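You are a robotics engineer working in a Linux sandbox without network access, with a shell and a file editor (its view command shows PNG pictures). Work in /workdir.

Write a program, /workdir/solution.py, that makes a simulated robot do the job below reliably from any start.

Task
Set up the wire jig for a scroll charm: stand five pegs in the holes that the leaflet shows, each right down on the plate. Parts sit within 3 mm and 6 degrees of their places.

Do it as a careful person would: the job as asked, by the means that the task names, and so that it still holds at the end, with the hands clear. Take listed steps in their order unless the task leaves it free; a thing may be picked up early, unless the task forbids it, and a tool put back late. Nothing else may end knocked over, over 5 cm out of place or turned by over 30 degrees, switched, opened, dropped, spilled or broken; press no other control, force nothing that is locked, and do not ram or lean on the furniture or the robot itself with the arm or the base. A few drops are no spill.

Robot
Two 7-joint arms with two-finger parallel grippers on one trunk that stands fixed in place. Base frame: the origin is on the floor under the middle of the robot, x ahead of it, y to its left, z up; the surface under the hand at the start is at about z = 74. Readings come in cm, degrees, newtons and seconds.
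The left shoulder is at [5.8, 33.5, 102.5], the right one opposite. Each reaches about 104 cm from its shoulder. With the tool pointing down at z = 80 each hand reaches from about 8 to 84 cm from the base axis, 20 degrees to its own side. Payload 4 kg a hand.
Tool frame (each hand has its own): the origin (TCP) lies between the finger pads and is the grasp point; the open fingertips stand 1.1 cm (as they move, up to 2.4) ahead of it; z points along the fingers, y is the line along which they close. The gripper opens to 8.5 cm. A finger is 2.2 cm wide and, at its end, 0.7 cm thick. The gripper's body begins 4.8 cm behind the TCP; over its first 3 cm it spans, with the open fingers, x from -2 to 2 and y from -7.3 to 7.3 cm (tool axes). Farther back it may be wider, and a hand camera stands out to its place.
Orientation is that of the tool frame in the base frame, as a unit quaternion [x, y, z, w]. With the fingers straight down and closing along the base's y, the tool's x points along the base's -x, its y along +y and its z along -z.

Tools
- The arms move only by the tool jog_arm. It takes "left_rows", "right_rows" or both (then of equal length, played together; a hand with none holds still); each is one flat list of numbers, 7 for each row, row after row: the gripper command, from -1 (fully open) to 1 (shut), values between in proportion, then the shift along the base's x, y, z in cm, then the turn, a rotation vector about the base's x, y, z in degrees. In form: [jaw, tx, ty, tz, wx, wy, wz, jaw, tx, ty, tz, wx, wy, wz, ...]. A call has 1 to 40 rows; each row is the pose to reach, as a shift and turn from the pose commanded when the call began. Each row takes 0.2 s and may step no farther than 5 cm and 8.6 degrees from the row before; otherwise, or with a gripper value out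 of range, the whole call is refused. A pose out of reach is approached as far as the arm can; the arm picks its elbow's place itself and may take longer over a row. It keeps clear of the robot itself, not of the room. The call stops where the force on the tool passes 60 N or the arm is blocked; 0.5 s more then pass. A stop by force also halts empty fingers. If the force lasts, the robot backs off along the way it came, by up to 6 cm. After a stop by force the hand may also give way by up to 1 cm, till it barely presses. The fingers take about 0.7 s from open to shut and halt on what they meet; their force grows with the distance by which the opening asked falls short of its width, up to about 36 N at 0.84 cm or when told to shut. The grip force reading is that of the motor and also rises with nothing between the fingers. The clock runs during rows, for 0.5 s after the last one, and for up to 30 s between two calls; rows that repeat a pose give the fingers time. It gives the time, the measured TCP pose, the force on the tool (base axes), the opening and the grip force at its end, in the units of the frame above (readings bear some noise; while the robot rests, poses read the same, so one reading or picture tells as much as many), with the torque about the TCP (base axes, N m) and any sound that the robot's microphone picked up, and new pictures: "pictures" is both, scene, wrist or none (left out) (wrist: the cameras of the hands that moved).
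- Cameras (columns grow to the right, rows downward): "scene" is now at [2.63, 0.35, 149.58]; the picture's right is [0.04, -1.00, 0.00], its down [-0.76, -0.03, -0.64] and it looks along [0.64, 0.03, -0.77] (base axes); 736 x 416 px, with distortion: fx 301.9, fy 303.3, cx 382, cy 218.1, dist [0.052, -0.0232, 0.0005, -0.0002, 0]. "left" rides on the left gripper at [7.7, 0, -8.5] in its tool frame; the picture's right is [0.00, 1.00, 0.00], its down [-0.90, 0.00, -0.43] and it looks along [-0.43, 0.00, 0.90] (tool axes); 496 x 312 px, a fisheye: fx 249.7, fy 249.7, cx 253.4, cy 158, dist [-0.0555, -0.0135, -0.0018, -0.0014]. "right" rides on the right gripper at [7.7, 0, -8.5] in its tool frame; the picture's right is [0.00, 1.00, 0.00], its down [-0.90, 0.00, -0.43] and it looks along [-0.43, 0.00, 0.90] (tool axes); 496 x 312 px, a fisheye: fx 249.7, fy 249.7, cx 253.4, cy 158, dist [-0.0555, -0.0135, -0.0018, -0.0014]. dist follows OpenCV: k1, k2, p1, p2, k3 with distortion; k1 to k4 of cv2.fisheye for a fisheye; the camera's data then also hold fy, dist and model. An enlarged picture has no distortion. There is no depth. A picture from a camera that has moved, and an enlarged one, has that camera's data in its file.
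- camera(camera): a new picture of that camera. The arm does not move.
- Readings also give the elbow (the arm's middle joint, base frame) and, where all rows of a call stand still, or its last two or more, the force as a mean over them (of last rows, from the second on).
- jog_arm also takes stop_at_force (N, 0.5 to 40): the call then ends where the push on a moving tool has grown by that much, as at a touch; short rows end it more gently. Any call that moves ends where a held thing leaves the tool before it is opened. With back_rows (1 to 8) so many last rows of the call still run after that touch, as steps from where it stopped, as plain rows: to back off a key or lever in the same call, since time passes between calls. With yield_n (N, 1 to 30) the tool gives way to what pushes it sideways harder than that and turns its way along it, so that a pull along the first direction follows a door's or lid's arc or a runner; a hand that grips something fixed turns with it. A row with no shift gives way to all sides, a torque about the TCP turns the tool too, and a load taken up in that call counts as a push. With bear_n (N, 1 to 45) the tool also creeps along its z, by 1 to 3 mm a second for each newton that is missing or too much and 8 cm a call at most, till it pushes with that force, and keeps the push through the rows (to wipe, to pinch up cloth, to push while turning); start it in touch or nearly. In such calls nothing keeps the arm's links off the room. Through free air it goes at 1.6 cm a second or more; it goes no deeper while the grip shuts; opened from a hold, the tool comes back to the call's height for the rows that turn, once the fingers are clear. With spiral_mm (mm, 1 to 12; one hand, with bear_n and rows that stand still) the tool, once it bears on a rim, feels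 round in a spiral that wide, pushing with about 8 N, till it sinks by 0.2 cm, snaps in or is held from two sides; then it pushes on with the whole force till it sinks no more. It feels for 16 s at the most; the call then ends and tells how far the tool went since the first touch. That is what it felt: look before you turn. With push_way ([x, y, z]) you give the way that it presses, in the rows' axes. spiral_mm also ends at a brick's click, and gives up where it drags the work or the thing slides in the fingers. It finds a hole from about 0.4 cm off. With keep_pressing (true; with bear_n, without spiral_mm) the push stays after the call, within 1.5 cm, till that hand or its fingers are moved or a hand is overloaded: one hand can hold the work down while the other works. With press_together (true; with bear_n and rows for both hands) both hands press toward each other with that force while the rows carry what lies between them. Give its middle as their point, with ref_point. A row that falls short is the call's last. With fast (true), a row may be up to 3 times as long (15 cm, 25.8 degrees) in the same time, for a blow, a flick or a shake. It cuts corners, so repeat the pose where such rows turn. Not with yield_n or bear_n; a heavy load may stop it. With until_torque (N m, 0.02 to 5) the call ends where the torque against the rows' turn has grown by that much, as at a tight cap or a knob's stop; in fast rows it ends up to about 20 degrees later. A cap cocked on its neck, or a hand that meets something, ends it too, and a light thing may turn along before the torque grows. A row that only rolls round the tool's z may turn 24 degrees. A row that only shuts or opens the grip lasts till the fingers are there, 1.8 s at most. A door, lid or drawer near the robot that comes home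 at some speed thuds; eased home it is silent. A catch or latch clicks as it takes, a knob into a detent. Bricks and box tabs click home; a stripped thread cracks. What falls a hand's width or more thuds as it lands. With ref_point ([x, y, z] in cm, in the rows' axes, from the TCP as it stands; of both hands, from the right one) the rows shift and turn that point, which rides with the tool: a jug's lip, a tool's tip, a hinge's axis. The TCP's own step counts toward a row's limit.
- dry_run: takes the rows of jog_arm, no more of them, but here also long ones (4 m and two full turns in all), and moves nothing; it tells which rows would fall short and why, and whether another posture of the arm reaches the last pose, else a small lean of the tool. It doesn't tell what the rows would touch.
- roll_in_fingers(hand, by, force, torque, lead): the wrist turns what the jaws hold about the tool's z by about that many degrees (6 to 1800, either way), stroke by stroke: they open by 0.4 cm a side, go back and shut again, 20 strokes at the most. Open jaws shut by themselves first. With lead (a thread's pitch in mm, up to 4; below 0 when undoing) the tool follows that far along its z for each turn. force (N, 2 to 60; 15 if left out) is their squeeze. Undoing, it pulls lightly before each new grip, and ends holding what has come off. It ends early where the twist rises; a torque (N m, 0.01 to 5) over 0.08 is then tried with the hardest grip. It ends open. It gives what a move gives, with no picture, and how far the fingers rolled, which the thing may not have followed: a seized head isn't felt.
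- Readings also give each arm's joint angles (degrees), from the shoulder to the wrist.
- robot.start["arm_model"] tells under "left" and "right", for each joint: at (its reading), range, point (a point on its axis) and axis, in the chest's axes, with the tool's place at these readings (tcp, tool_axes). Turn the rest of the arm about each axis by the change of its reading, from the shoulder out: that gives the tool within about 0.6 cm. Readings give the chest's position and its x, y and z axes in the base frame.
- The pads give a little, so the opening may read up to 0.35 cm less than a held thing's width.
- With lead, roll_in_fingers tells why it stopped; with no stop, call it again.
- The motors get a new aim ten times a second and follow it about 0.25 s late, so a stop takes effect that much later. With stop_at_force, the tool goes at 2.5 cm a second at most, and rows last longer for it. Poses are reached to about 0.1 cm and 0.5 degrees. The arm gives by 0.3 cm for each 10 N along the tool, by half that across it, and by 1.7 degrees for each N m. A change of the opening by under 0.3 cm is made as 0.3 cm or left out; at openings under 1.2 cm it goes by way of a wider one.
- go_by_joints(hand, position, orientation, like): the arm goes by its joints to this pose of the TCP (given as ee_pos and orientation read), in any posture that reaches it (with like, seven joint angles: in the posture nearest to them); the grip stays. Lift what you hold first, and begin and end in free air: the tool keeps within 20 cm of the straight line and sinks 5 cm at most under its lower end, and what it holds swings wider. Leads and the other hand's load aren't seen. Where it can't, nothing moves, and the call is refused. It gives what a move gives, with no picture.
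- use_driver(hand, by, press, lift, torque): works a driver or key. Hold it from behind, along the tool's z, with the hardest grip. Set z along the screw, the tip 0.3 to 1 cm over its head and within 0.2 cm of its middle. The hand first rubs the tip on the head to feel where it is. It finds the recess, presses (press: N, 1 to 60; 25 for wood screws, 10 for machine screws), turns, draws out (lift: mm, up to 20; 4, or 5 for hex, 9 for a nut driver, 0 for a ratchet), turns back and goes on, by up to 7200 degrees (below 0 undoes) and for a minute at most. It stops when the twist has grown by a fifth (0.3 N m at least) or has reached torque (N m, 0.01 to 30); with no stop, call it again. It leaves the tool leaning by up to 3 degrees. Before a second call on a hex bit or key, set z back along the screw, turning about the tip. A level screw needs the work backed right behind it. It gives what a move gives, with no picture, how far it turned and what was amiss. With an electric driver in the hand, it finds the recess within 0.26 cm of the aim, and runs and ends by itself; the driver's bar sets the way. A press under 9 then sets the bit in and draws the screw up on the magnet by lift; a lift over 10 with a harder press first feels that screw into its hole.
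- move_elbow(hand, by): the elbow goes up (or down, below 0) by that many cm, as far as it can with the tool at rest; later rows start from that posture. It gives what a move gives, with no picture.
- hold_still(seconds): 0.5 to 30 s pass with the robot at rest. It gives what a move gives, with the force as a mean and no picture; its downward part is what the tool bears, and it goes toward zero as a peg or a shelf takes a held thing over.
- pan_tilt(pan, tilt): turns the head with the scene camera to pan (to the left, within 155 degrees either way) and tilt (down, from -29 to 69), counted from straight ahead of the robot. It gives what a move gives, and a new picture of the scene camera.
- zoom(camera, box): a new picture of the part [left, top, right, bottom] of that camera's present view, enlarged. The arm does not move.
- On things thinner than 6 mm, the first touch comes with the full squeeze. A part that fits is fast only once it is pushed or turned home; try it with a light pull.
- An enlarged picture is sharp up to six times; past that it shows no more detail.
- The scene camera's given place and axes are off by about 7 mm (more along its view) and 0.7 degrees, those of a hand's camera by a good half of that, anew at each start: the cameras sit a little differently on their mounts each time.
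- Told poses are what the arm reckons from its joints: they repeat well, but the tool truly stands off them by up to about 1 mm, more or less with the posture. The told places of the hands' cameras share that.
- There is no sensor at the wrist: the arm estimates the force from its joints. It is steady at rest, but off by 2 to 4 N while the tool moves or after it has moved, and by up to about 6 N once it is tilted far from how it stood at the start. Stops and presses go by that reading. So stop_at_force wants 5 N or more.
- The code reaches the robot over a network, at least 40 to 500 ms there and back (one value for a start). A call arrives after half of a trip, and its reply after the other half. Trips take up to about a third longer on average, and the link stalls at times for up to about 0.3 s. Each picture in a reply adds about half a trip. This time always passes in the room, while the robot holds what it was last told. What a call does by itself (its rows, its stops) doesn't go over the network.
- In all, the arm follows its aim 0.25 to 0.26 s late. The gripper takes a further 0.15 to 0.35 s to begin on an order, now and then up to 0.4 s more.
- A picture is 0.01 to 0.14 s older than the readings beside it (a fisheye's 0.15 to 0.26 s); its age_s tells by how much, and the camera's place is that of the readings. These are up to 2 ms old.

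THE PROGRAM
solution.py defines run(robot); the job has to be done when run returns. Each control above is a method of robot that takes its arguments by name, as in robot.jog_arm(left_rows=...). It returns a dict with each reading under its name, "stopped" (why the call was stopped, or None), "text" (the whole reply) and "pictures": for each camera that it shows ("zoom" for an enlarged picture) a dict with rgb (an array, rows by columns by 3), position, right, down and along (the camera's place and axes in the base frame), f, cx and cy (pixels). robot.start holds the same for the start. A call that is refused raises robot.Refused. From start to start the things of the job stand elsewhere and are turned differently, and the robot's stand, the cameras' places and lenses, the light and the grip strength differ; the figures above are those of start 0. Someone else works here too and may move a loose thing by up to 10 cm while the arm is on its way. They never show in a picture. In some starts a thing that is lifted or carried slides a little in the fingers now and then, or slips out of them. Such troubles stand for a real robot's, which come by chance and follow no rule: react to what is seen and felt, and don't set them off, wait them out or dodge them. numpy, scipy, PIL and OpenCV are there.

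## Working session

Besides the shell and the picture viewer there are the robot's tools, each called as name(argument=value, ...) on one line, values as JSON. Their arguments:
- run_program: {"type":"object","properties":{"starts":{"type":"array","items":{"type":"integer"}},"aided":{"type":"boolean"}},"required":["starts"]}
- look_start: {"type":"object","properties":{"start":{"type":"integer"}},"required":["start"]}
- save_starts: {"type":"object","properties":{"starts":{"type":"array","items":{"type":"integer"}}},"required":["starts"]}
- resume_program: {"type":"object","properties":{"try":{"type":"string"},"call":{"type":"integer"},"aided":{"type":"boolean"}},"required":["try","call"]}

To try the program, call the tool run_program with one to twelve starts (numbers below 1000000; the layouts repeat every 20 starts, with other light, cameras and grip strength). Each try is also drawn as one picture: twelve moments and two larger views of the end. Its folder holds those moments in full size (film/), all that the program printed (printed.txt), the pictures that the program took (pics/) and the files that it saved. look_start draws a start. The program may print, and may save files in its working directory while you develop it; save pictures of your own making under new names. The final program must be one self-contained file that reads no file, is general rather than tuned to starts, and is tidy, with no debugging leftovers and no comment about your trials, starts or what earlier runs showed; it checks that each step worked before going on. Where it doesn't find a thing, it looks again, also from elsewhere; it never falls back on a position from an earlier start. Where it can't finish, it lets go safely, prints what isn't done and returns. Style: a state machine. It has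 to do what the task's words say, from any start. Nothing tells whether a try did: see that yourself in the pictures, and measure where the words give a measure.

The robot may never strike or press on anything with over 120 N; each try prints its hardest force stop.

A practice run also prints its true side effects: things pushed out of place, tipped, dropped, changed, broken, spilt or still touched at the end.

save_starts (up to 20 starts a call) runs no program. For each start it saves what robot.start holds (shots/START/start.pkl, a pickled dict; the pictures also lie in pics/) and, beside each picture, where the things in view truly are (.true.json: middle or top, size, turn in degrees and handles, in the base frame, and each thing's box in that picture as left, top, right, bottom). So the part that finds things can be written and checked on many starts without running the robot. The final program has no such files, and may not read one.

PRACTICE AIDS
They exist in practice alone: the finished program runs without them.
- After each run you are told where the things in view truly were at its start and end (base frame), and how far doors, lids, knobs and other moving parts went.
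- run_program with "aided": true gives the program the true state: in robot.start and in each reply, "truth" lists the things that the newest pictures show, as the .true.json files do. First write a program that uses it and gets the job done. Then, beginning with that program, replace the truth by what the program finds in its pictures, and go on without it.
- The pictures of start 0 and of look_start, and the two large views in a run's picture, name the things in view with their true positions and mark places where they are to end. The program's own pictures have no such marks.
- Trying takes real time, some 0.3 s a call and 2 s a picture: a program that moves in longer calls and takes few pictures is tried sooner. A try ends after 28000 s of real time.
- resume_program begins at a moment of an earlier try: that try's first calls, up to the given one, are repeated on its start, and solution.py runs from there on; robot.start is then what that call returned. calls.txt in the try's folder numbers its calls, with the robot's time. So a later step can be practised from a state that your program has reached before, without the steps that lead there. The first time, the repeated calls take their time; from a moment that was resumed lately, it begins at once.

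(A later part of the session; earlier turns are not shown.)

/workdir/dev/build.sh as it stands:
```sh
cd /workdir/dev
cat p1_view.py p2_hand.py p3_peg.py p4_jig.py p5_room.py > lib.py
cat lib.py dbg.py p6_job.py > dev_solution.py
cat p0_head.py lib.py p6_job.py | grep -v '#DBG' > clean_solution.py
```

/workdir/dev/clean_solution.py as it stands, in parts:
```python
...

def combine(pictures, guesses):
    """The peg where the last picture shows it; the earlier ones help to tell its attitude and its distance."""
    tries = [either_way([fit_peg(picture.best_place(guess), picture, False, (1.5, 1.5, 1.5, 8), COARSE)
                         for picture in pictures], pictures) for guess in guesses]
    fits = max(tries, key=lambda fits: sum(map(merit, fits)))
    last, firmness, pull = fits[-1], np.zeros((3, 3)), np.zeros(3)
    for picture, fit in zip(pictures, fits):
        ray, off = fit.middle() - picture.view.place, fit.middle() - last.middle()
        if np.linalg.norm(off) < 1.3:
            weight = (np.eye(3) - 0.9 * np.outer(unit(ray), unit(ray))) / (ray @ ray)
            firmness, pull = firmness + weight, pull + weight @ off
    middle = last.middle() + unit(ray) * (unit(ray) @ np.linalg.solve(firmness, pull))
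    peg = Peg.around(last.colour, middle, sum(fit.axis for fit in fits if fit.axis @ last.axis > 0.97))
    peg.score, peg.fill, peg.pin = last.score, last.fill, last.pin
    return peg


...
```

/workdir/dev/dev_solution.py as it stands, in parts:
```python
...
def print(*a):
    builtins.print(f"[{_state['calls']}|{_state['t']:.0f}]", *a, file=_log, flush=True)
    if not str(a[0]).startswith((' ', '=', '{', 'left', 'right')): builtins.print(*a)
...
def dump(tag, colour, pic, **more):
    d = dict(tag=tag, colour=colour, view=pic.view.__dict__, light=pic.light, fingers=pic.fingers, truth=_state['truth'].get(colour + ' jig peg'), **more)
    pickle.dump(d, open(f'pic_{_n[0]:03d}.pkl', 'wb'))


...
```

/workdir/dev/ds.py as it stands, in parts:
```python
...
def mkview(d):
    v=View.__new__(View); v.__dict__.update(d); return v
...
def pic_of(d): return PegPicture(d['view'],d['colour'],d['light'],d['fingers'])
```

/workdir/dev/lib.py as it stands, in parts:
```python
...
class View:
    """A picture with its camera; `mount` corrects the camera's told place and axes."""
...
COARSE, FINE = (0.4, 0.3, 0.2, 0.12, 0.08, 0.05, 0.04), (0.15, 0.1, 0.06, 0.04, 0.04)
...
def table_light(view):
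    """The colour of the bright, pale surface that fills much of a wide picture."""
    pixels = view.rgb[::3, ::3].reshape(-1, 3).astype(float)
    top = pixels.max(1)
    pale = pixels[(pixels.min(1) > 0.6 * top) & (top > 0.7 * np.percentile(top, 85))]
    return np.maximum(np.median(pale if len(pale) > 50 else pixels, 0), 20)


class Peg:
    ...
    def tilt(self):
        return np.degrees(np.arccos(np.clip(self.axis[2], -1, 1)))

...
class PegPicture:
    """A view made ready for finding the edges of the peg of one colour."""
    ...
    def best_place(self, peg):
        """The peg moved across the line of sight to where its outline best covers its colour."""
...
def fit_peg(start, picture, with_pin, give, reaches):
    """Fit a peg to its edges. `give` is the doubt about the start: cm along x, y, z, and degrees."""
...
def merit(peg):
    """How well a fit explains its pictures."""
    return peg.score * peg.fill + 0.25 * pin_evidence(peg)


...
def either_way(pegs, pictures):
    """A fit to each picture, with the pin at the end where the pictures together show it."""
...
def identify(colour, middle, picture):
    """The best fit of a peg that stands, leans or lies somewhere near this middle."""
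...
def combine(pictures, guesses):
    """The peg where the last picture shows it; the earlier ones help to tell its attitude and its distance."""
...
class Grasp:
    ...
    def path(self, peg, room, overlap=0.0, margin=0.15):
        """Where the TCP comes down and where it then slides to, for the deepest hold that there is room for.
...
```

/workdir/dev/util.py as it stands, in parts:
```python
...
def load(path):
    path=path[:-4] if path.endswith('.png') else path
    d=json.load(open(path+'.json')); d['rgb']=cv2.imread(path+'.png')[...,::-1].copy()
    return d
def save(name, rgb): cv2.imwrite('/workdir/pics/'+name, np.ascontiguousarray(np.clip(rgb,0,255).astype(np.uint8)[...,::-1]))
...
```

View /workdir/pics/m.png

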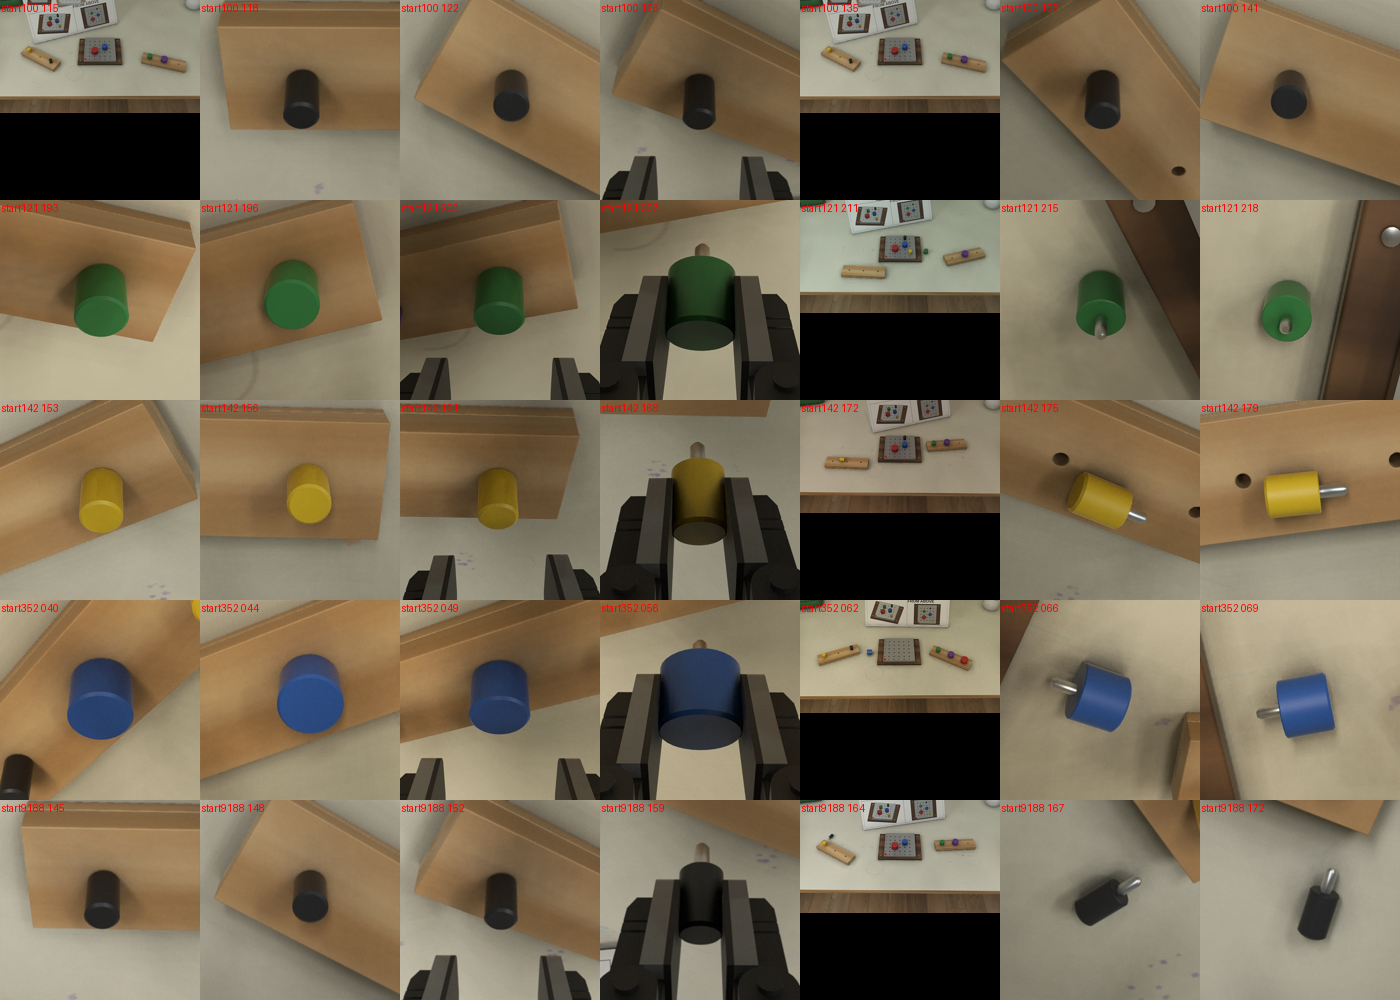

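```bash
cd /workdir/runs/023_start100; sed -n 118,132p calls.txt | tr '\n' ';'; python3 - <<'E'
import glob,os
from PIL import Image, ImageDraw
fs=[f for f in sorted(glob.glob('pics/*_zoom.png')) if 142<=int(os.path.basename(f)[:3])<=200]
W=220
m=Image.new('RGB',(7*W,((len(fs)+6)//7)*W))
for k,f in enumerate(fs):
    i=Image.open(f).convert('RGB'); i.thumbnail((W,W)); ImageDraw.Draw(i).text((2,2),os.path.basename(f),fill=(255,0,0)); m.paste(i,((k%7)*W,(k//7)*W))
m.save('/workdir/pics/m.png')
E
```

```text
118 183.5 s jog_arm;119 187.5 s jog_arm;120 191.4 s jog_arm;121 193.1 s jog_arm;122 194.2 s jog_arm;123 194.6 s zoom;124 197.0 s jog_arm;125 199.4 s jog_arm;126 201.0 s jog_arm;127 202.7 s jog_arm;128 204.3 s jog_arm;129 204.6 s zoom;130 205.4 s dry_run;131 208.8 s jog_arm;132 213.7 s jog_arm;
```

View /workdir/pics/m.png

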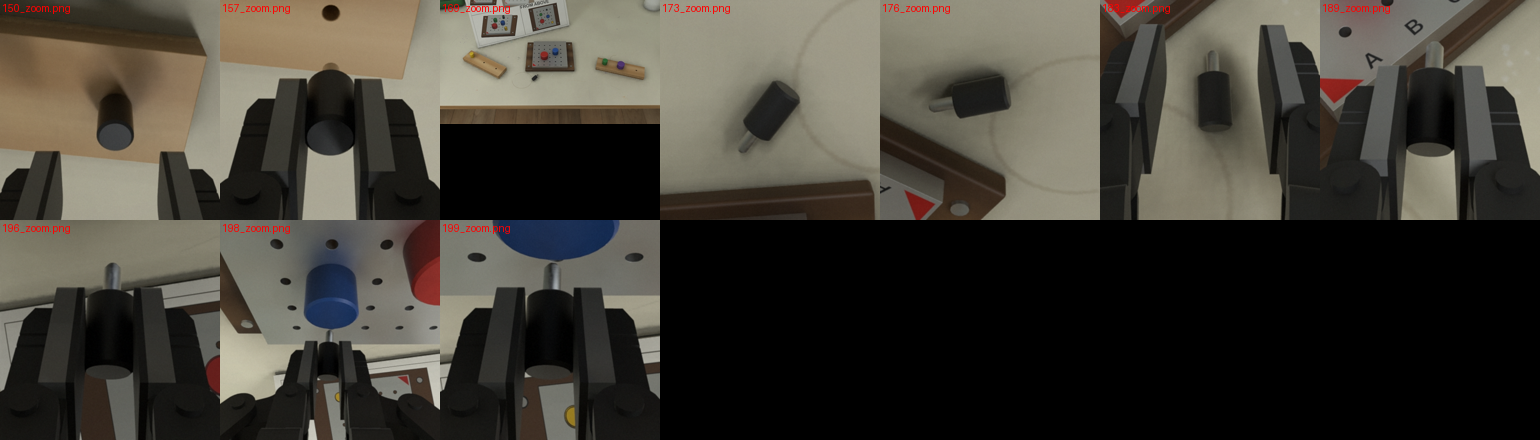

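```bash
cd /workdir/dev; cp dev_solution.py /workdir/solution.py
```

```text
(no output)
```

run_program(starts=[100], aided=true)

```text
start 100: the program ran to its end; ended at 294 s after 193 calls; force stops 0; side effects: none; picture: runs/026_start100/film.png
truly, at the start (base frame, cm): red jig peg middle [61.6, -32.7, 76.3], turned -107.0 degrees; blue jig peg middle [65.8, 25.7, 76.3], turned -120.0 degrees; green jig peg middle [65.1, -21.3, 76.3], turned -107.0 degrees; yellow jig peg middle [68.8, 30.9, 76.3], turned -120.0 degrees; black jig peg middle [62.8, 20.5, 76.3], turned -120.0 degrees; peg block middle [65.8, 25.7, 74.9], turned -120.0 degrees; purple jig peg middle [63.4, -27.0, 76.3], turned -107.0 degrees; peg block middle [63.4, -27.0, 74.9], turned -107.0 degrees
truly, at the end (base frame, cm): red jig peg middle [67.8, 2.2, 76.9], turned -107.0 degrees; blue jig peg middle [70.0, -2.2, 76.9], turned -119.0 degrees; green jig peg middle [72.2, 2.2, 76.9], turned -106.0 degrees; yellow jig peg middle [65.6, -4.4, 76.9], turned -120.0 degrees; black jig peg middle [74.4, -2.2, 76.9], turned -120.0 degrees; purple jig peg middle [63.3, -27.1, 76.3], turned -107.0 degrees; peg block middle [63.3, -27.1, 74.9], turned -107.0 degrees; peg block middle [65.8, 25.8, 74.9], turned -120.0 degrees
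All five pegs stand in their holes.
```

```bash
cd /workdir/dev; cp clean_solution.py /workdir/solution.py; grep -A26 "== black 1" /workdir/runs/026_start100/log.txt | cut -c1-210
```

```text
[91|140] == black 1
[93|146]    blocks [[63.5, -27.3, 74, 18.2, 5.2], [65.6, 25.7, 60, 18.1, 5.2]] spots [[63.4, 20.7]]
[96|150]    #15 seen black [62.76 20.45 75.82] tilt 0 hd -51 s 0.69 f 0.89 p -0.11 | err [-0.04 -0.05 -0.03] tilt 0
[99|155]    #16 seen black [62.79 20.51 75.87] tilt 0 hd -32 s 0.57 f 0.75 p 0.00 | err [-0.01  0.01  0.02] tilt 0
[100|155]    grasp left yaw 0 lean 25 direct True endwise False spare 1.6 0 [62.21 20.51 78.82] 0.0
[103|160]    #17 seen black [62.78 20.49 75.85] tilt 0 hd -4 s 0.69 f 0.93 p -0.14 | err [-0.02 -0.01 -0.  ] tilt 0
[106|166]    closed 1.27 1.29
[109|170]    multi-start: score 0.49 moved [0.17 0.01 0.25]
[109|170]    #18 held black [62.85 20.52 80.47] tilt 0 hd -123 s 0.73 f 0.95 p 0.27 | hand [0.63 0.01 2.81] lean 24.7 gap 1.27 | err [0.05 0.02 0.02] tilt 0
[110|170]    set yaw 0 lean 25 room 0.20 clear 0.35
[112|174]    #19 held black [74.33 -2.22 80.51] tilt 0 hd -161 s 0.68 f 0.94 p 0.35 | hand [0.63 0.   2.81] lean 24.6 gap 1.27 | err [ 0.03 -0.02 -0.04] tilt 0
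[115|176]    #20 held black [74.43 -2.29 77.79] tilt 0 hd -174 s 0.72 f 0.93 p 0.36 | hand [0.63 0.   2.81] lean 24.6 gap 1.27 | err [0.02 0.01 0.04] tilt 0
[115|176]    offset [0.03 0.07 0.01] miss [-0.03  0.1  -0.32]
[118|179]    #21 held black [74.41 -2.16 78.06] tilt 0 hd 180 s 0.69 f 0.94 p 0.33 | hand [0.63 0.   2.81] lean 24.5 gap 1.27 | err [0.01 0.04 0.01] tilt 0
[118|179]    offset [ 0.03  0.1  -0.04] miss [-0.01 -0.01 -0.64]
[120|183]    #22 held black [74.43 -2.21 76.42] tilt 0 hd -171 s 0.62 f 0.95 p -0.19 | hand [0.62 0.   2.82] lean 24.6 gap 1.27 | err [ 0.03 -0.01 -0.03] tilt 0
[120|183]    INSERT [ 0.02 -0.04  0.06]
[125|190]    seated? blue [0.01 0.   0.04] tilt 0.2 score 0.62 fill 0.91
[125|190]    seated? red [0.01 0.02 0.02] tilt 0.1 score 0.67 fill 0.96
[125|190]    seated? black [ 0.01 -0.02  0.03] tilt 0.4 score 0.61 fill 0.88
[125|190] == yellow 1
[127|196]    blocks [[63.5, -27.3, 74, 18.2, 5.2], [65.7, 25.6, 60, 18.1, 5.2]] spots [[69.4, 31.3], [85.3, 19.7]]
[130|200]    #23 seen yellow [68.78 30.87 75.87] tilt 0 hd 113 s 0.62 f 0.98 p -0.04 | err [-0.02 -0.03  0.02] tilt 0
[133|204]    #24 seen yellow [68.77 30.92 75.91] tilt 0 hd 124 s 0.57 f 0.97 p 0.00 | err [-0.03  0.02  0.06] tilt 0
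[134|204]    grasp left yaw 0 lean 25 direct True endwise False spare 1.6 0 [68.18 30.93 78.85] 0.0
[137|209]    #25 seen yellow [68.8  30.92 75.91] tilt 0 hd 144 s 0.65 f 0.97 p -0.11 | err [-0.01  0.02  0.06] tilt 0
[140|216]    closed 1.59 1.59
```

```bash
cd /workdir/runs/023_start100; sed -n 92,123p calls.txt | tr '\n' ';'; echo; ls pics/*.png | xargs -n1 basename | awk -F_ '$1>=112 && $1<=160' | tr '\n' ' '; echo; cd /workdir/dev; cat util.py | head -30; cat > t21.py <<'E'
import json,glob,numpy as np
from PIL import Image
from lib import *
np.set_printoptions(precision=2,suppress=True)
d='/workdir/runs/023_start100/pics/'
def V(n):
    f=glob.glob(d+f'{n:03d}_*.json')[0]; p=json.load(open(f)); p['rgb']=np.array(Image.open(f[:-4]+'png').convert('RGB')); return View(p)
light=table_light(V(int(sorted(glob.glob(d+'*_left.json'))[1].split('/')[-1][:3])))
for seq in ((118,122,126),(138,141,150)):
    P,G=[],[]
    for n in seq:
        v=V(n); tool=v.told_axes@np.linalg.inv(np.array([[0,1,0],[-.9,0,-.43],[-.43,0,.9]]).T)
        P.append(PegPicture(v,'black',light,(v.told_place-tool@[7.7,0,-8.5],tool,8.5 if n not in(126,150) else 2.9)))
        G.append(identify('black',np.array([62.8,20.5,76.8]),P[-1])); p=combine(P,G); g=G[-1]
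        print(n,'guess',g.foot,round(g.tilt()),round(merit(g),2),'comb',p.foot,round(p.tilt(),1),round(p.score,2),round(p.fill,2),round(p.pin,2))
E
python3 t21.py
```

```text
92 145.6 s jog_arm;93 145.9 s zoom;94 149.6 s jog_arm;95 149.9 s camera;96 150.4 s zoom;97 151.3 s dry_run;98 153.5 s jog_arm;99 153.8 s zoom;100 155.0 s dry_run;101 157.0 s jog_arm;102 158.2 s jog_arm;103 158.4 s zoom;104 160.6 s jog_arm;105 163.1 s jog_arm;106 164.8 s jog_arm;107 166.6 s jog_arm;108 168.0 s jog_arm;109 172.0 s jog_arm;110 172.2 s zoom;111 176.2 s jog_arm;112 176.5 s camera;113 176.9 s zoom;114 177.9 s dry_run;115 180.2 s jog_arm;116 180.5 s zoom;117 181.6 s dry_run;118 183.5 s jog_arm;119 187.5 s jog_arm;120 191.4 s jog_arm;121 193.1 s jog_arm;122 194.2 s jog_arm;123 194.6 s zoom;
112_zoom.png 115_zoom.png 117_left.png 118_zoom.png 122_zoom.png 126_zoom.png 135_zoom.png 137_left.png 138_zoom.png 141_zoom.png 150_zoom.png 157_zoom.png 
import json, cv2, numpy as np, glob
def load(path):
    path=path[:-4] if path.endswith('.png') else path
    d=json.load(open(path+'.json')); d['rgb']=cv2.imread(path+'.png')[...,::-1].copy()
    return d
def save(name, rgb): cv2.imwrite('/workdir/pics/'+name, np.ascontiguousarray(np.clip(rgb,0,255).astype(np.uint8)[...,::-1]))
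def montage(ims, cols, scale=1):
    h=max(i.shape[0] for i in ims); w=max(i.shape[1] for i in ims)
    rows=(len(ims)+cols-1)//cols
    M=np.zeros((rows*h,cols*w,3),np.uint8)
    for k,i in enumerate(ims):
        if i.ndim==2: i=np.dstack([i]*3)
        M[k//cols*h:k//cols*h+i.shape[0],k%cols*w:k%cols*w+i.shape[1]]=i
    return M if scale==1 else cv2.resize(M,None,fx=scale,fy=scale,interpolation=cv2.INTER_AREA)
def draw(pic, peg, with_pin, k=1):
    im=cv2.resize(pic.view.rgb,None,fx=k,fy=k,interpolation=cv2.INTER_CUBIC) if k!=1 else pic.view.rgb.copy()
    im=(255*(im/255.)**0.7).astype(np.uint8)
    m=pic.match(peg,with_pin,0.05)
    if m is not None:
        for p,o,w,kind in zip(m[2],m[3],m[4],m[5]):
            good=abs(o)<1.2 and w>0.2
            cv2.circle(im,tuple(int(round(v*16)) for v in (p+0.5)*k-0.5),20,(0,255,0) if good else (255,0,255),-1,cv2.LINE_AA,4)
    return im
118 guess [62.61 20.28 75.42] 0 0.61 comb [62.6  20.29 75.43] 0.4 0.68 0.88 -0.11
122 guess [62.64 20.29 75.43] 0 0.43 comb [62.64 20.29 75.44] 0.3 0.56 0.75 0.0
126 guess [62.87 20.34 75.42] 0 0.64 comb [62.72 20.34 75.57] 0.3 0.68 0.93 -0.16
138 guess [62.9  20.4  75.38] 0 0.63 comb [62.89 20.39 75.39] 0.4 0.68 0.9 -0.11
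141 guess [63.32 20.09 74.99] 20 0.64 comb [63.19 20.13 75.38] 20.4 0.7 0.91 0.0
150 guess [62.85 20.89 75.46] 0 0.36 comb [62.98 20.82 75.48] 9.0 0.44 0.72 -0.1
```

```bash
cd /workdir/dev; cat ds.py; head -40 t15.py; grep -l "combine" t*.py x*.py; sed -n 1,54p dbg.py | grep -n -A22 "def show"
```

```text
import pickle
from lib import *
from util import *
def mkview(d):
    v=View.__new__(View); v.__dict__.update(d); return v
def dataset(tags,pattern='*'):
    out=[]
    for f in sorted(glob.glob(f'/workdir/runs/{pattern}/pic_*.pkl')):
        d=pickle.load(open(f,'rb'))
        if d['tag'] in tags and d['truth']:
            d['view']=mkview(d['view']); d['name']=f.split('/')[3][:3]+'s'+f.split('/')[3][9:]+'#'+f[-7:-4]; out.append(d)
    return out
def pic_of(d): return PegPicture(d['view'],d['colour'],d['light'],d['fingers'])
from ds import *
import sys,time
np.set_printoptions(precision=2,suppress=True)
D=dataset(('extra','seen'),sys.argv[1] if len(sys.argv)>1 else '*')
bad=[];ims=[];t0=time.time();n=0;marg=[]
for d in D:
    c=np.array(d['truth']['centre']); pic=pic_of(d); v=pic.view
    if not v.holds(v.project(c),60): continue
    n+=1
    g=d['guess'] if d['tag']=='extra' else v.on_level([248,248],76)
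    peg=identify(d['colour'],g,pic)
    e=peg.at(0.45)-c; ray=unit(c-v.place); perp=np.linalg.norm(e-(e@ray)*ray)
    fl=fit_peg(peg.flipped(),pic,True,(0.3,0.3,0.3,4),FINE)
    ok=perp<0.35 and abs(peg.tilt()-d['truth']['tilt'])<12
    pm=pin_evidence(peg)-pin_evidence(fl)
    marg.append((ok,merit(peg),pm,e@ray,peg.score,peg.fill))
    if (not ok or pm<0.04) and len(bad)<25:
        bad.append(1)
        print('BAD' if not ok else 'close',d['name'],d['tag'],d['colour'],f"tilt {peg.tilt():.0f}/{d['truth']['tilt']} perp {perp:.2f} ray {e@ray:.2f} s {peg.score:.2f} f {peg.fill:.2f} p {peg.pin:.2f} | flip p {fl.pin:.2f}")
        if not ok: ims.append(draw(pic,peg,True))
m=np.array(marg); ok=m[:,0]>0
print(n,ok.sum(),'t',(time.time()-t0)/n,'\n merit',np.percentile(m[ok,1],[0,5,50]),'flip margin',np.percentile(m[ok,2],[0,5,50]),'ray',np.percentile(np.abs(m[ok,3]),[50,90,100]),'score',np.percentile(m[ok,4],[0,5]),'fill',np.percentile(m[ok,5],[0,5]))
if ims: save('m.png',montage(ims[:10],5,0.55))
t18.py
t21.py
34:def show(tag, peg, pic, with_pin, hand=None):
35-    _n[0] += 1
36-    extra = ''
37-    if hand:
38-        ax = peg.axis @ hand.axes
39-        extra = f' | hand {(peg.foot - hand.place) @ hand.axes} lean {np.degrees(np.arctan2(-ax[0], -ax[2])):.1f} gap {hand.gap}'
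40-    t = _state['truth'].get(peg.colour + ' jig peg')
41-    if t: extra += f" | err {peg.at((BODY - PIN) / 2) - t['centre']} tilt {t['tilt']}"
42-    print(f'   #{_n[0]} {tag} {peg.colour} {peg.foot} tilt {peg.tilt():.0f} hd {heading_of(peg.axis):.0f} s {peg.score:.2f} f {peg.fill:.2f} p {peg.pin:.2f}{extra}')
43-    im = (255 * (pic.view.rgb / 255.) ** 0.7).astype(np.uint8)
44-    m = pic.match(peg, with_pin, 0.05)
45-    if m is not None:
46-        for p, o, w in zip(m[2], m[3], m[4]):
47-            cv2.circle(im, tuple(int(round(v * 16)) for v in p), 20, (0, 255, 0) if abs(o) < 1.2 and w > 0.2 else (255, 0, 255), -1, cv2.LINE_AA, 4)
48-    cv2.putText(im, f'{_n[0]} {tag}', (4, 22), 0, 0.8, (255, 255, 0), 2)
49-    cv2.imwrite(f'fit_{_n[0]:03d}.jpg', im[..., ::-1])
50-    if tag != 'both' and (tag != 'held' or _state.get('last') != 'held' or peg.score < 0.45): dump(tag, peg.colour, pic, guess=peg.at(BODY / 2), fit=(peg.foot, peg.axis))
51-    _state['last'] = tag
52-def dump(tag, colour, pic, **more):
53-    d = dict(tag=tag, colour=colour, view=pic.view.__dict__, light=pic.light, fingers=pic.fingers, truth=_state['truth'].get(colour + ' jig peg'), **more)
54-    pickle.dump(d, open(f'pic_{_n[0]:03d}.pkl', 'wb'))
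```

```bash
cd /workdir/dev; cat > t22.py <<'E'
import os; os.environ['OMP_NUM_THREADS']='1'; os.environ['OPENBLAS_NUM_THREADS']='1'
from ds import *
import multiprocessing as mp
cv2.setNumThreads(0)
files=sorted(glob.glob('/workdir/runs/*/pic_*.pkl'))
seqs=[];last=None
for f in files:
    d=pickle.load(open(f,'rb'))
    if d['tag']!='seen' or not d['truth'] or 'fit' not in d: last=None; continue
    c=np.array(d['truth']['centre'])
    if np.linalg.norm(d['guess']-c)>2.5: last=None; continue
    key=(f.split('/')[3],d['colour'],c,int(f[-7:-4]))
    if last and last[:2]==key[:2] and np.linalg.norm(last[2]-c)<0.15 and key[3]==last[3]+1 and len(seqs[-1])<3: seqs[-1].append(f)
    else: seqs.append([f])
    last=key
seqs=[s for s in seqs if len(s)>1]
def work(s):
    P,G,out=[],[],[]
    for f in s:
        d=pickle.load(open(f,'rb')); d['view']=mkview(d['view'])
        P.append(pic_of(d)); G.append(identify(d['colour'],d['guess'],P[-1]))
        if len(P)<2: continue
        tries=[either_way([fit_peg(p.best_place(g),p,False,(1.5,1.5,1.5,8),COARSE) for p in P],P) for g in G]
        out.append((f[14:],d['colour'],d['truth']['tilt'],[[(merit(x),x.axis,x.tilt()) for x in t] for t in tries]))
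    return out
if __name__=='__main__':
    print(len(seqs),flush=True)
    with mp.Pool(2) as p: R=sum(p.map(work,seqs,4),[])
    pickle.dump(R,open('t22.pkl','wb'))
E
timeout 570 python3 t22.py; cat > t23.py <<'E'
import pickle,numpy as np
R=pickle.load(open('t22.pkl','rb'))
rules={'old':lambda t:sum(m for m,a,_ in t),'agree':lambda t:sum(m for m,a,_ in t if a@t[-1][1]>0.97),'soft':lambda t:sum(m*(1 if a@t[-1][1]>0.97 else .5) for m,a,_ in t)}
for n,r in rules.items():
    bad=[]
    for f,c,tilt,tries in R:
        t=max(tries,key=r); ax=sum(a for m,a,_ in t if a@t[-1][1]>0.97); tl=np.degrees(np.arccos(ax[2]/np.linalg.norm(ax)))
        if abs(tl-tilt)>7: bad.append((f[:12]+f[-8:-4],c,tilt,round(tl)))
    print(n,len(R),len(bad),bad[:12])
E
python3 t23.py
```

```text
320
old 552 3 [('018_start3/p_051', 'black', 90, 104), ('022_start13/_042', 'black', 90, 40), ('022_start13/_077', 'green', 180, 165)]
agree 552 2 [('018_start3/p_051', 'black', 90, 104), ('022_start13/_042', 'black', 90, 40)]
soft 552 2 [('018_start3/p_051', 'black', 90, 104), ('022_start13/_042', 'black', 90, 40)]
```

```bash
cd /workdir/dev; python3 - <<'E'
def sub(f,a,b):
    s=open(f).read(); assert s.count(a)==1,(f,a,s.count(a)); open(f,'w').write(s.replace(a,b))
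sub('p3_peg.py','''def combine(pictures, guesses):''','''def agreeing(fits):
    """The fits that give the peg the same attitude as the last one."""
    return [fit for fit in fits if fit.axis @ fits[-1].axis > 0.97]


def combine(pictures, guesses):''')
sub('p3_peg.py','fits = max(tries, key=lambda fits: sum(map(merit, fits)))','fits = max(tries, key=lambda fits: sum(map(merit, agreeing(fits))))')
sub('p3_peg.py','sum(fit.axis for fit in fits if fit.axis @ last.axis > 0.97)','sum(fit.axis for fit in agreeing(fits))')
E
bash build.sh; python3 t21.py; python3 -m py_compile clean_solution.py && cp clean_solution.py /workdir/solution.py; grep -c DBG /workdir/solution.py; awk 'length>120' /workdir/solution.py | wc -l
```

```text
118 guess [62.61 20.28 75.42] 0 0.61 comb [62.6  20.29 75.43] 0.4 0.68 0.88 -0.11
122 guess [62.64 20.29 75.43] 0 0.43 comb [62.64 20.29 75.44] 0.3 0.56 0.75 0.0
126 guess [62.87 20.34 75.42] 0 0.64 comb [62.72 20.34 75.57] 0.3 0.68 0.93 -0.16
138 guess [62.9  20.4  75.38] 0 0.63 comb [62.89 20.39 75.39] 0.4 0.68 0.9 -0.11
141 guess [63.32 20.09 74.99] 20 0.64 comb [62.53 20.39 75.48] 0.3 0.54 0.69 0.0
150 guess [62.85 20.89 75.46] 0 0.36 comb [62.98 20.82 75.48] 9.0 0.44 0.72 -0.1
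0
0
```

run_program(starts=[13272,14293,15314,16335,17356,18377,19398,20419,21440,22461,23482,24508])

```text
start 13272: the program ran to its end; ended at 277 s after 196 calls; force stops 0; side effects: none; picture: runs/027_start13272/film.png
truly, at the start (base frame, cm): red jig peg middle [62.9, -27.8, 76.3], turned -120.0 degrees; blue jig peg middle [68.1, 26.9, 76.3], turned -68.0 degrees; green jig peg middle [69.0, -17.5, 76.3], turned -120.0 degrees; yellow jig peg middle [65.8, 32.4, 76.3], turned -68.0 degrees; black jig peg middle [70.4, 21.3, 76.3], turned -68.0 degrees; purple jig peg middle [66.0, -22.6, 76.3], turned -120.0 degrees; peg block middle [66.0, -22.6, 74.9], turned -120.0 degrees; peg block middle [68.1, 26.9, 74.9], turned -68.0 degrees
truly, at the end (base frame, cm): red jig peg middle [67.8, 2.2, 76.9], turned -120.0 degrees; blue jig peg middle [70.0, -2.2, 76.9], turned -68.0 degrees; green jig peg middle [72.2, 2.2, 76.9], turned -120.0 degrees; yellow jig peg middle [65.6, -4.4, 76.9], turned -67.0 degrees; black jig peg middle [74.4, -2.3, 76.9], turned -68.0 degrees; purple jig peg middle [65.9, -22.6, 76.3], turned -120.0 degrees; peg block middle [68.1, 26.9, 74.9], turned -68.0 degrees; peg block middle [65.9, -22.6, 74.9], turned -120.0 degrees
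All five pegs stand in their holes.

start 14293: the program ran to its end; ended at 270 s after 186 calls; force stops 0; side effects: none; picture: runs/027_start14293/film.png
truly, at the start (base frame, cm): red jig peg middle [61.3, -32.6, 76.3], turned -83.0 degrees; blue jig peg middle [60.7, 23.7, 76.3], turned -80.0 degrees; green jig peg middle [59.9, -20.6, 76.3], turned -83.0 degrees; yellow jig peg middle [59.6, 29.6, 76.3], turned -80.0 degrees; black jig peg middle [61.8, 17.8, 76.3], turned -80.0 degrees; peg block middle [60.7, 23.7, 74.9], turned -80.0 degrees; purple jig peg middle [60.6, -26.6, 76.3], turned -83.0 degrees; peg block middle [60.6, -26.6, 74.9], turned -83.0 degrees
truly, at the end (base frame, cm): red jig peg middle [67.8, 2.2, 76.9], turned -83.0 degrees; blue jig peg middle [70.0, -2.2, 76.9], turned -80.0 degrees; green jig peg middle [72.2, 2.2, 76.9], turned -83.0 degrees; yellow jig peg middle [65.6, -4.4, 76.9], turned -80.0 degrees; black jig peg middle [74.4, -2.2, 76.9], turned -81.0 degrees; purple jig peg middle [60.6, -26.6, 76.3], turned -83.0 degrees; peg block middle [60.6, -26.6, 74.9], turned -83.0 degrees; peg block middle [60.7, 23.8, 74.9], turned -80.0 degrees
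All five pegs stand in their holes.

start 15314: the program ran to its end; ended at 255 s after 194 calls; force stops 0; side effects: none; picture: runs/027_start15314/film.png
truly, at the start (base frame, cm): red jig peg middle [62.8, -31.0, 76.3], turned -111.0 degrees; blue jig peg middle [58.8, 22.7, 76.3], turned -122.0 degrees; green jig peg middle [67.1, -19.8, 76.3], turned -111.0 degrees; yellow jig peg middle [62.0, 27.8, 76.3], turned -122.0 degrees; black jig peg middle [55.6, 17.6, 76.3], turned -122.0 degrees; purple jig peg middle [65.0, -25.4, 76.3], turned -111.0 degrees; peg block middle [65.0, -25.4, 74.9], turned -111.0 degrees; peg block middle [58.8, 22.7, 74.9], turned -122.0 degrees
truly, at the end (base frame, cm): red jig peg middle [67.8, 2.2, 76.9], turned -111.0 degrees; blue jig peg middle [70.0, -2.2, 76.9], turned -122.0 degrees; green jig peg middle [72.2, 2.2, 76.9], turned -111.0 degrees; yellow jig peg middle [65.6, -4.4, 76.9], turned -122.0 degrees; black jig peg middle [74.4, -2.2, 76.9], turned -122.0 degrees; peg block middle [58.8, 22.7, 74.9], turned -122.0 degrees; purple jig peg middle [65.0, -25.5, 76.3], turned -111.0 degrees; peg block middle [65.0, -25.5, 74.9], turned -111.0 degrees
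All five pegs stand in their holes.

start 16335: the program ran to its end; ended at 267 s after 199 calls; force stops 0; side effects: none; picture: runs/027_start16335/film.png
truly, at the start (base frame, cm): red jig peg middle [67.0, -27.6, 76.3], turned -82.0 degrees; blue jig peg middle [67.2, 28.7, 76.3], turned -78.0 degrees; green jig peg middle [65.3, -15.7, 76.3], turned -82.0 degrees; yellow jig peg middle [65.9, 34.5, 76.3], turned -78.0 degrees; black jig peg middle [68.4, 22.8, 76.3], turned -78.0 degrees; purple jig peg middle [66.1, -21.6, 76.3], turned -82.0 degrees; peg block middle [66.1, -21.6, 74.9], turned -82.0 degrees; peg block middle [67.2, 28.7, 74.9], turned -78.0 degrees
truly, at the end (base frame, cm): red jig peg middle [67.8, 2.2, 76.9], turned -81.0 degrees; blue jig peg middle [70.0, -2.3, 76.9], turned -78.0 degrees; green jig peg middle [72.2, 2.2, 76.9], turned -82.0 degrees; yellow jig peg middle [65.6, -4.4, 76.9], turned -78.0 degrees; black jig peg middle [74.4, -2.3, 76.9], turned -78.0 degrees; peg block middle [67.2, 28.6, 74.9], turned -78.0 degrees; purple jig peg middle [66.1, -21.6, 76.3], turned -82.0 degrees; peg block middle [66.1, -21.6, 74.9], turned -82.0 degrees
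All five pegs stand in their holes.

start 17356: the program ran to its end; ended at 415 s after 256 calls; force stops 0; side effects: none; picture: runs/027_start17356/film.png
truly, at the start (base frame, cm): red jig peg middle [68.9, -24.7, 76.3], turned -53.0 degrees; blue jig peg middle [73.2, 23.8, 76.3], turned -97.0 degrees; green jig peg middle [61.8, -15.1, 76.3], turned -53.0 degrees; yellow jig peg middle [73.9, 29.8, 76.3], turned -97.0 degrees; black jig peg middle [72.4, 17.9, 76.3], turned -97.0 degrees; purple jig peg middle [65.3, -19.9, 76.3], turned -53.0 degrees; peg block middle [65.3, -19.9, 74.9], turned -53.0 degrees; peg block middle [73.2, 23.8, 74.9], turned -97.0 degrees
truly, at the end (base frame, cm): red jig peg middle [67.8, 2.2, 76.9], turned -53.0 degrees; blue jig peg middle [70.0, -2.2, 76.9], turned -97.0 degrees; green jig peg middle [72.2, 2.2, 76.9], turned -53.0 degrees; yellow jig peg middle [65.6, -4.4, 76.9], turned 66.0 degrees; black jig peg middle [74.4, -2.2, 76.9], turned -97.0 degrees; purple jig peg middle [65.3, -19.9, 76.3], turned -53.0 degrees; peg block middle [65.3, -19.9, 74.9], turned -53.0 degrees; peg block middle [73.1, 23.8, 74.9], turned -97.0 degrees
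All five pegs stand in their holes.

start 18377: the program ran to its end; ended at 276 s after 186 calls; force stops 0; side effects: none; picture: runs/027_start18377/film.png
truly, at the start (base frame, cm): red jig peg middle [60.2, -28.0, 76.3], turned -110.0 degrees; blue jig peg middle [66.8, 27.2, 76.3], turned -110.0 degrees; green jig peg middle [64.4, -16.8, 76.3], turned -110.0 degrees; yellow jig peg middle [68.9, 32.9, 76.3], turned -110.0 degrees; black jig peg middle [64.8, 21.6, 76.3], turned -110.0 degrees; peg block middle [66.8, 27.2, 74.9], turned -110.0 degrees; purple jig peg middle [62.3, -22.4, 76.3], turned -110.0 degrees; peg block middle [62.3, -22.4, 74.9], turned -110.0 degrees
truly, at the end (base frame, cm): red jig peg middle [67.8, 2.2, 76.9], turned -110.0 degrees; blue jig peg middle [70.0, -2.3, 76.9], turned -110.0 degrees; green jig peg middle [72.2, 2.2, 76.9], turned -115.0 degrees; yellow jig peg middle [65.6, -4.4, 76.9], turned -110.0 degrees; black jig peg middle [74.4, -2.3, 76.9], turned -109.0 degrees; purple jig peg middle [62.3, -22.4, 76.3], turned -111.0 degrees; peg block middle [62.3, -22.4, 74.9], turned -111.0 degrees; peg block middle [66.9, 27.2, 74.9], turned -110.0 degrees
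All five pegs stand in their holes.

start 19398: the program ran to its end; ended at 300 s after 183 calls; force stops 0; side effects: none; picture: runs/027_start19398/film.png
truly, at the start (base frame, cm): red jig peg middle [72.2, -31.1, 76.3], turned -57.0 degrees; blue jig peg middle [70.6, 26.1, 76.3], turned -70.0 degrees; green jig peg middle [65.7, -21.0, 76.3], turned -57.0 degrees; yellow jig peg middle [68.6, 31.7, 76.3], turned -70.0 degrees; black jig peg middle [72.6, 20.4, 76.3], turned -70.0 degrees; purple jig peg middle [68.9, -26.1, 76.3], turned -57.0 degrees; peg block middle [68.9, -26.1, 74.9], turned -57.0 degrees
truly, at the end (base frame, cm): red jig peg middle [67.8, 2.2, 76.9], turned -58.0 degrees; blue jig peg middle [70.0, -2.2, 76.9], turned -70.0 degrees; green jig peg middle [72.2, 2.2, 76.9], turned -58.0 degrees; yellow jig peg middle [65.6, -4.4, 76.9], turned -70.0 degrees; black jig peg middle [74.4, -2.2, 76.9], turned -71.0 degrees; purple jig peg middle [68.9, -26.0, 76.3], turned -57.0 degrees; peg block middle [68.9, -26.0, 74.9], turned -57.0 degrees; peg block middle [70.6, 26.1, 74.9], turned -70.0 degrees
All five pegs stand in their holes.

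start 20419: the program ran to its end; ended at 259 s after 184 calls; force stops 0; side effects: none; picture: runs/027_start20419/film.png
truly, at the start (base frame, cm): red jig peg middle [59.8, -22.3, 76.3], turned -84.0 degrees; blue jig peg middle [62.0, 20.4, 76.3], turned -127.0 degrees; green jig peg middle [58.7, -10.4, 76.3], turned -84.0 degrees; yellow jig peg middle [65.6, 25.1, 76.3], turned -127.0 degrees; black jig peg middle [58.4, 15.6, 76.3], turned -127.0 degrees; purple jig peg middle [59.2, -16.4, 76.3], turned -84.0 degrees; peg block middle [62.0, 20.4, 74.9], turned -127.0 degrees; peg block middle [59.2, -16.4, 74.9], turned -84.0 degrees
truly, at the end (base frame, cm): red jig peg middle [67.8, 2.2, 76.9], turned -84.0 degrees; blue jig peg middle [70.0, -2.2, 76.9], turned -127.0 degrees; green jig peg middle [72.2, 2.2, 76.9], turned -84.0 degrees; yellow jig peg middle [65.6, -4.4, 76.9], turned -128.0 degrees; black jig peg middle [74.4, -2.2, 76.9], turned -128.0 degrees; purple jig peg middle [59.2, -16.4, 76.3], turned -85.0 degrees; peg block middle [62.0, 20.4, 74.9], turned -127.0 degrees; peg block middle [59.2, -16.4, 74.9], turned -85.0 degrees
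All five pegs stand in their holes.

start 21440: the program ran to its end; ended at 294 s after 190 calls; force stops 0; side effects: none; picture: runs/027_start21440/film.png
truly, at the start (base frame, cm): red jig peg middle [61.6, -32.8, 76.3], turned -107.0 degrees; blue jig peg middle [65.8, 25.7, 76.3], turned -120.0 degrees; green jig peg middle [65.1, -21.3, 76.3], turned -107.0 degrees; yellow jig peg middle [68.8, 30.9, 76.3], turned -120.0 degrees; black jig peg middle [62.8, 20.5, 76.3], turned -120.0 degrees; purple jig peg middle [63.3, -27.0, 76.3], turned -107.0 degrees; peg block middle [63.3, -27.0, 74.9], turned -107.0 degrees; peg block middle [65.8, 25.7, 74.9], turned -120.0 degrees
truly, at the end (base frame, cm): red jig peg middle [67.8, 2.1, 76.9], turned -107.0 degrees; blue jig peg middle [70.0, -2.2, 76.9], turned -120.0 degrees; green jig peg middle [72.2, 2.1, 76.9], turned -99.0 degrees; yellow jig peg middle [65.6, -4.4, 76.9], turned -118.0 degrees; black jig peg middle [74.4, -2.2, 76.9], turned -120.0 degrees; purple jig peg middle [63.3, -27.0, 76.3], turned -107.0 degrees; peg block middle [63.3, -27.0, 74.9], turned -107.0 degrees; peg block middle [65.8, 25.7, 74.9], turned -120.0 degrees
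All five pegs stand in their holes.

start 22461: the program ran to its end; ended at 250 s after 186 calls; force stops 0; side effects: none; picture: runs/027_start22461/film.png
truly, at the start (base frame, cm): red jig peg middle [66.7, -34.2, 76.3], turned -75.0 degrees; blue jig peg middle [56.8, 15.1, 76.3], turned -93.0 degrees; green jig peg middle [63.6, -22.6, 76.3], turned -75.0 degrees; yellow jig peg middle [57.1, 21.1, 76.3], turned -93.0 degrees; black jig peg middle [56.5, 9.1, 76.3], turned -93.0 degrees; peg block middle [56.8, 15.1, 74.9], turned -93.0 degrees; purple jig peg middle [65.2, -28.4, 76.3], turned -75.0 degrees; peg block middle [65.2, -28.4, 74.9], turned -75.0 degrees
truly, at the end (base frame, cm): red jig peg middle [67.8, 2.2, 76.9], turned -75.0 degrees; blue jig peg middle [70.0, -2.2, 76.9], turned -93.0 degrees; green jig peg middle [72.2, 2.1, 76.9], turned -75.0 degrees; yellow jig peg middle [65.6, -4.4, 76.9], turned -93.0 degrees; black jig peg middle [74.4, -2.2, 76.9], turned -93.0 degrees; purple jig peg middle [65.2, -28.4, 76.3], turned -75.0 degrees; peg block middle [65.2, -28.5, 74.9], turned -75.0 degrees; peg block middle [56.8, 15.0, 74.9], turned -93.0 degrees
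All five pegs stand in their holes.

start 23482: the program ran to its end; ended at 249 s after 196 calls; force stops 0; side effects: none; picture: runs/027_start23482/film.png
truly, at the start (base frame, cm): red jig peg middle [72.9, -27.4, 76.3], turned -84.0 degrees; blue jig peg middle [61.5, 22.4, 76.3], turned -92.0 degrees; green jig peg middle [71.6, -15.5, 76.3], turned -84.0 degrees; yellow jig peg middle [61.7, 28.4, 76.3], turned -92.0 degrees; black jig peg middle [61.3, 16.4, 76.3], turned -92.0 degrees; purple jig peg middle [72.3, -21.4, 76.3], turned -84.0 degrees; peg block middle [72.3, -21.4, 74.9], turned -84.0 degrees; peg block middle [61.5, 22.4, 74.9], turned -92.0 degrees
truly, at the end (base frame, cm): red jig peg middle [67.8, 2.2, 76.9], turned -84.0 degrees; blue jig peg middle [70.0, -2.2, 76.9], turned -92.0 degrees; green jig peg middle [72.2, 2.2, 76.9], turned -84.0 degrees; yellow jig peg middle [65.6, -4.4, 76.9], turned -92.0 degrees; black jig peg middle [74.4, -2.2, 76.9], turned -93.0 degrees; peg block middle [61.5, 22.5, 74.9], turned -92.0 degrees; purple jig peg middle [72.3, -21.4, 76.3], turned -84.0 degrees; peg block middle [72.3, -21.4, 74.9], turned -84.0 degrees
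All five pegs stand in their holes.

start 24508: the program ran to its end; ended at 315 s after 192 calls; force stops 0; side effects: none; picture: runs/027_start24508/film.png
truly, at the start (base frame, cm): red jig peg middle [71.3, -30.9, 76.3], turned -87.0 degrees; blue jig peg middle [66.2, 28.2, 76.3], turned -120.0 degrees; green jig peg middle [70.5, -18.9, 76.3], turned -87.0 degrees; yellow jig peg middle [69.2, 33.4, 76.3], turned -120.0 degrees; black jig peg middle [63.2, 23.0, 76.3], turned -120.0 degrees; peg block middle [66.2, 28.2, 74.9], turned -120.0 degrees; purple jig peg middle [70.9, -24.9, 76.3], turned -87.0 degrees; peg block middle [70.9, -24.9, 74.9], turned -87.0 degrees
truly, at the end (base frame, cm): red jig peg middle [67.8, 2.2, 76.9], turned -97.0 degrees; blue jig peg middle [70.0, -2.2, 76.9], turned -120.0 degrees; green jig peg middle [72.2, 2.2, 76.9], turned -86.0 degrees; yellow jig peg middle [65.6, -4.4, 76.9], turned -120.0 degrees; black jig peg middle [74.4, -2.2, 76.9], turned -120.0 degrees; peg block middle [66.2, 28.2, 74.9], turned -120.0 degrees; purple jig peg middle [70.9, -24.9, 76.3], turned -87.0 degrees; peg block middle [70.9, -24.9, 74.9], turned -87.0 degrees
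All five pegs stand in their holes.
```

```bash
cd /workdir/runs; python3 - <<'E'
import glob,json,os
from PIL import Image, ImageDraw
num=lambda f:int(os.path.basename(f)[:3])
for d in sorted(glob.glob('027_start*')):
    sc=sorted(glob.glob(d+'/pics/*_scene.json'))[-1]
    allz=sorted(glob.glob(d+'/pics/*_zoom.json'))
    z=[f for f in allz if num(f)>num(sc) and json.load(open(f))['position'][2]>140][1:]
    print(d,len(z),end='; ')
    if len(z)>5:
        fs=allz[allz.index(z[3]):allz.index(z[-1])+1][:28]; W=200
        m=Image.new('RGB',(7*W,((len(fs)+6)//7)*W))
        for k,f in enumerate(fs):
            i=Image.open(f[:-4]+'png').convert('RGB'); i.thumbnail((W,W)); ImageDraw.Draw(i).text((2,2),os.path.basename(f)[:3],fill=(255,0,0)); m.paste(i,((k%7)*W,(k//7)*W))
        m.save('/workdir/pics/m.png')
E
cmp /workdir/solution.py 027_start17356/solution.py && echo same; head -20 /workdir/solution.py; tail -22 /workdir/solution.py
```

```text
027_start13272 5; 027_start14293 5; 027_start15314 5; 027_start16335 5; 027_start17356 8; 027_start18377 5; 027_start19398 5; 027_start20419 5; 027_start21440 5; 027_start22461 5; 027_start23482 5; 027_start24508 5; same
"""Sets up the wire jig: stands five pegs in the holes that the leaflet shows.

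The head's camera finds the jig and reads the holes and their order off the leaflet. The jig's grid of holes
then serves to calibrate the cameras. Each peg is measured from close by, taken, measured again in the fingers,
lowered into its hole and checked. A peg that slips out is looked for and taken up again, however it lies.

The state machine is the class Job at the end. Lengths are in cm and angles in degrees, in the base frame.
"""

from functools import lru_cache

import cv2
import numpy as np
from numpy.lib.stride_tricks import sliding_window_view
from scipy.optimize import least_squares
from scipy.spatial import cKDTree
from scipy.spatial.transform import Rotation

UP = np.array([0.0, 0.0, 1.0])
TABLE = 74.0

    def finish(self):
        self.take(None)
        return self.report

    def report(self):
        missing = [colour for colour in self.holes if colour not in self.standing]
        if missing or not self.holes:
            print("Not done. Pegs that do not stand in the jig:", ", ".join(missing) or "all five")
        else:
            print("All five pegs stand in their holes.")


def run(robot):
    job = Job(robot)
    state = job.locate_jig
    while state:
        try:
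            state = state()
        except robot.Refused as refusal:
            print("A call was refused:", refusal)
            state = job.recover
```

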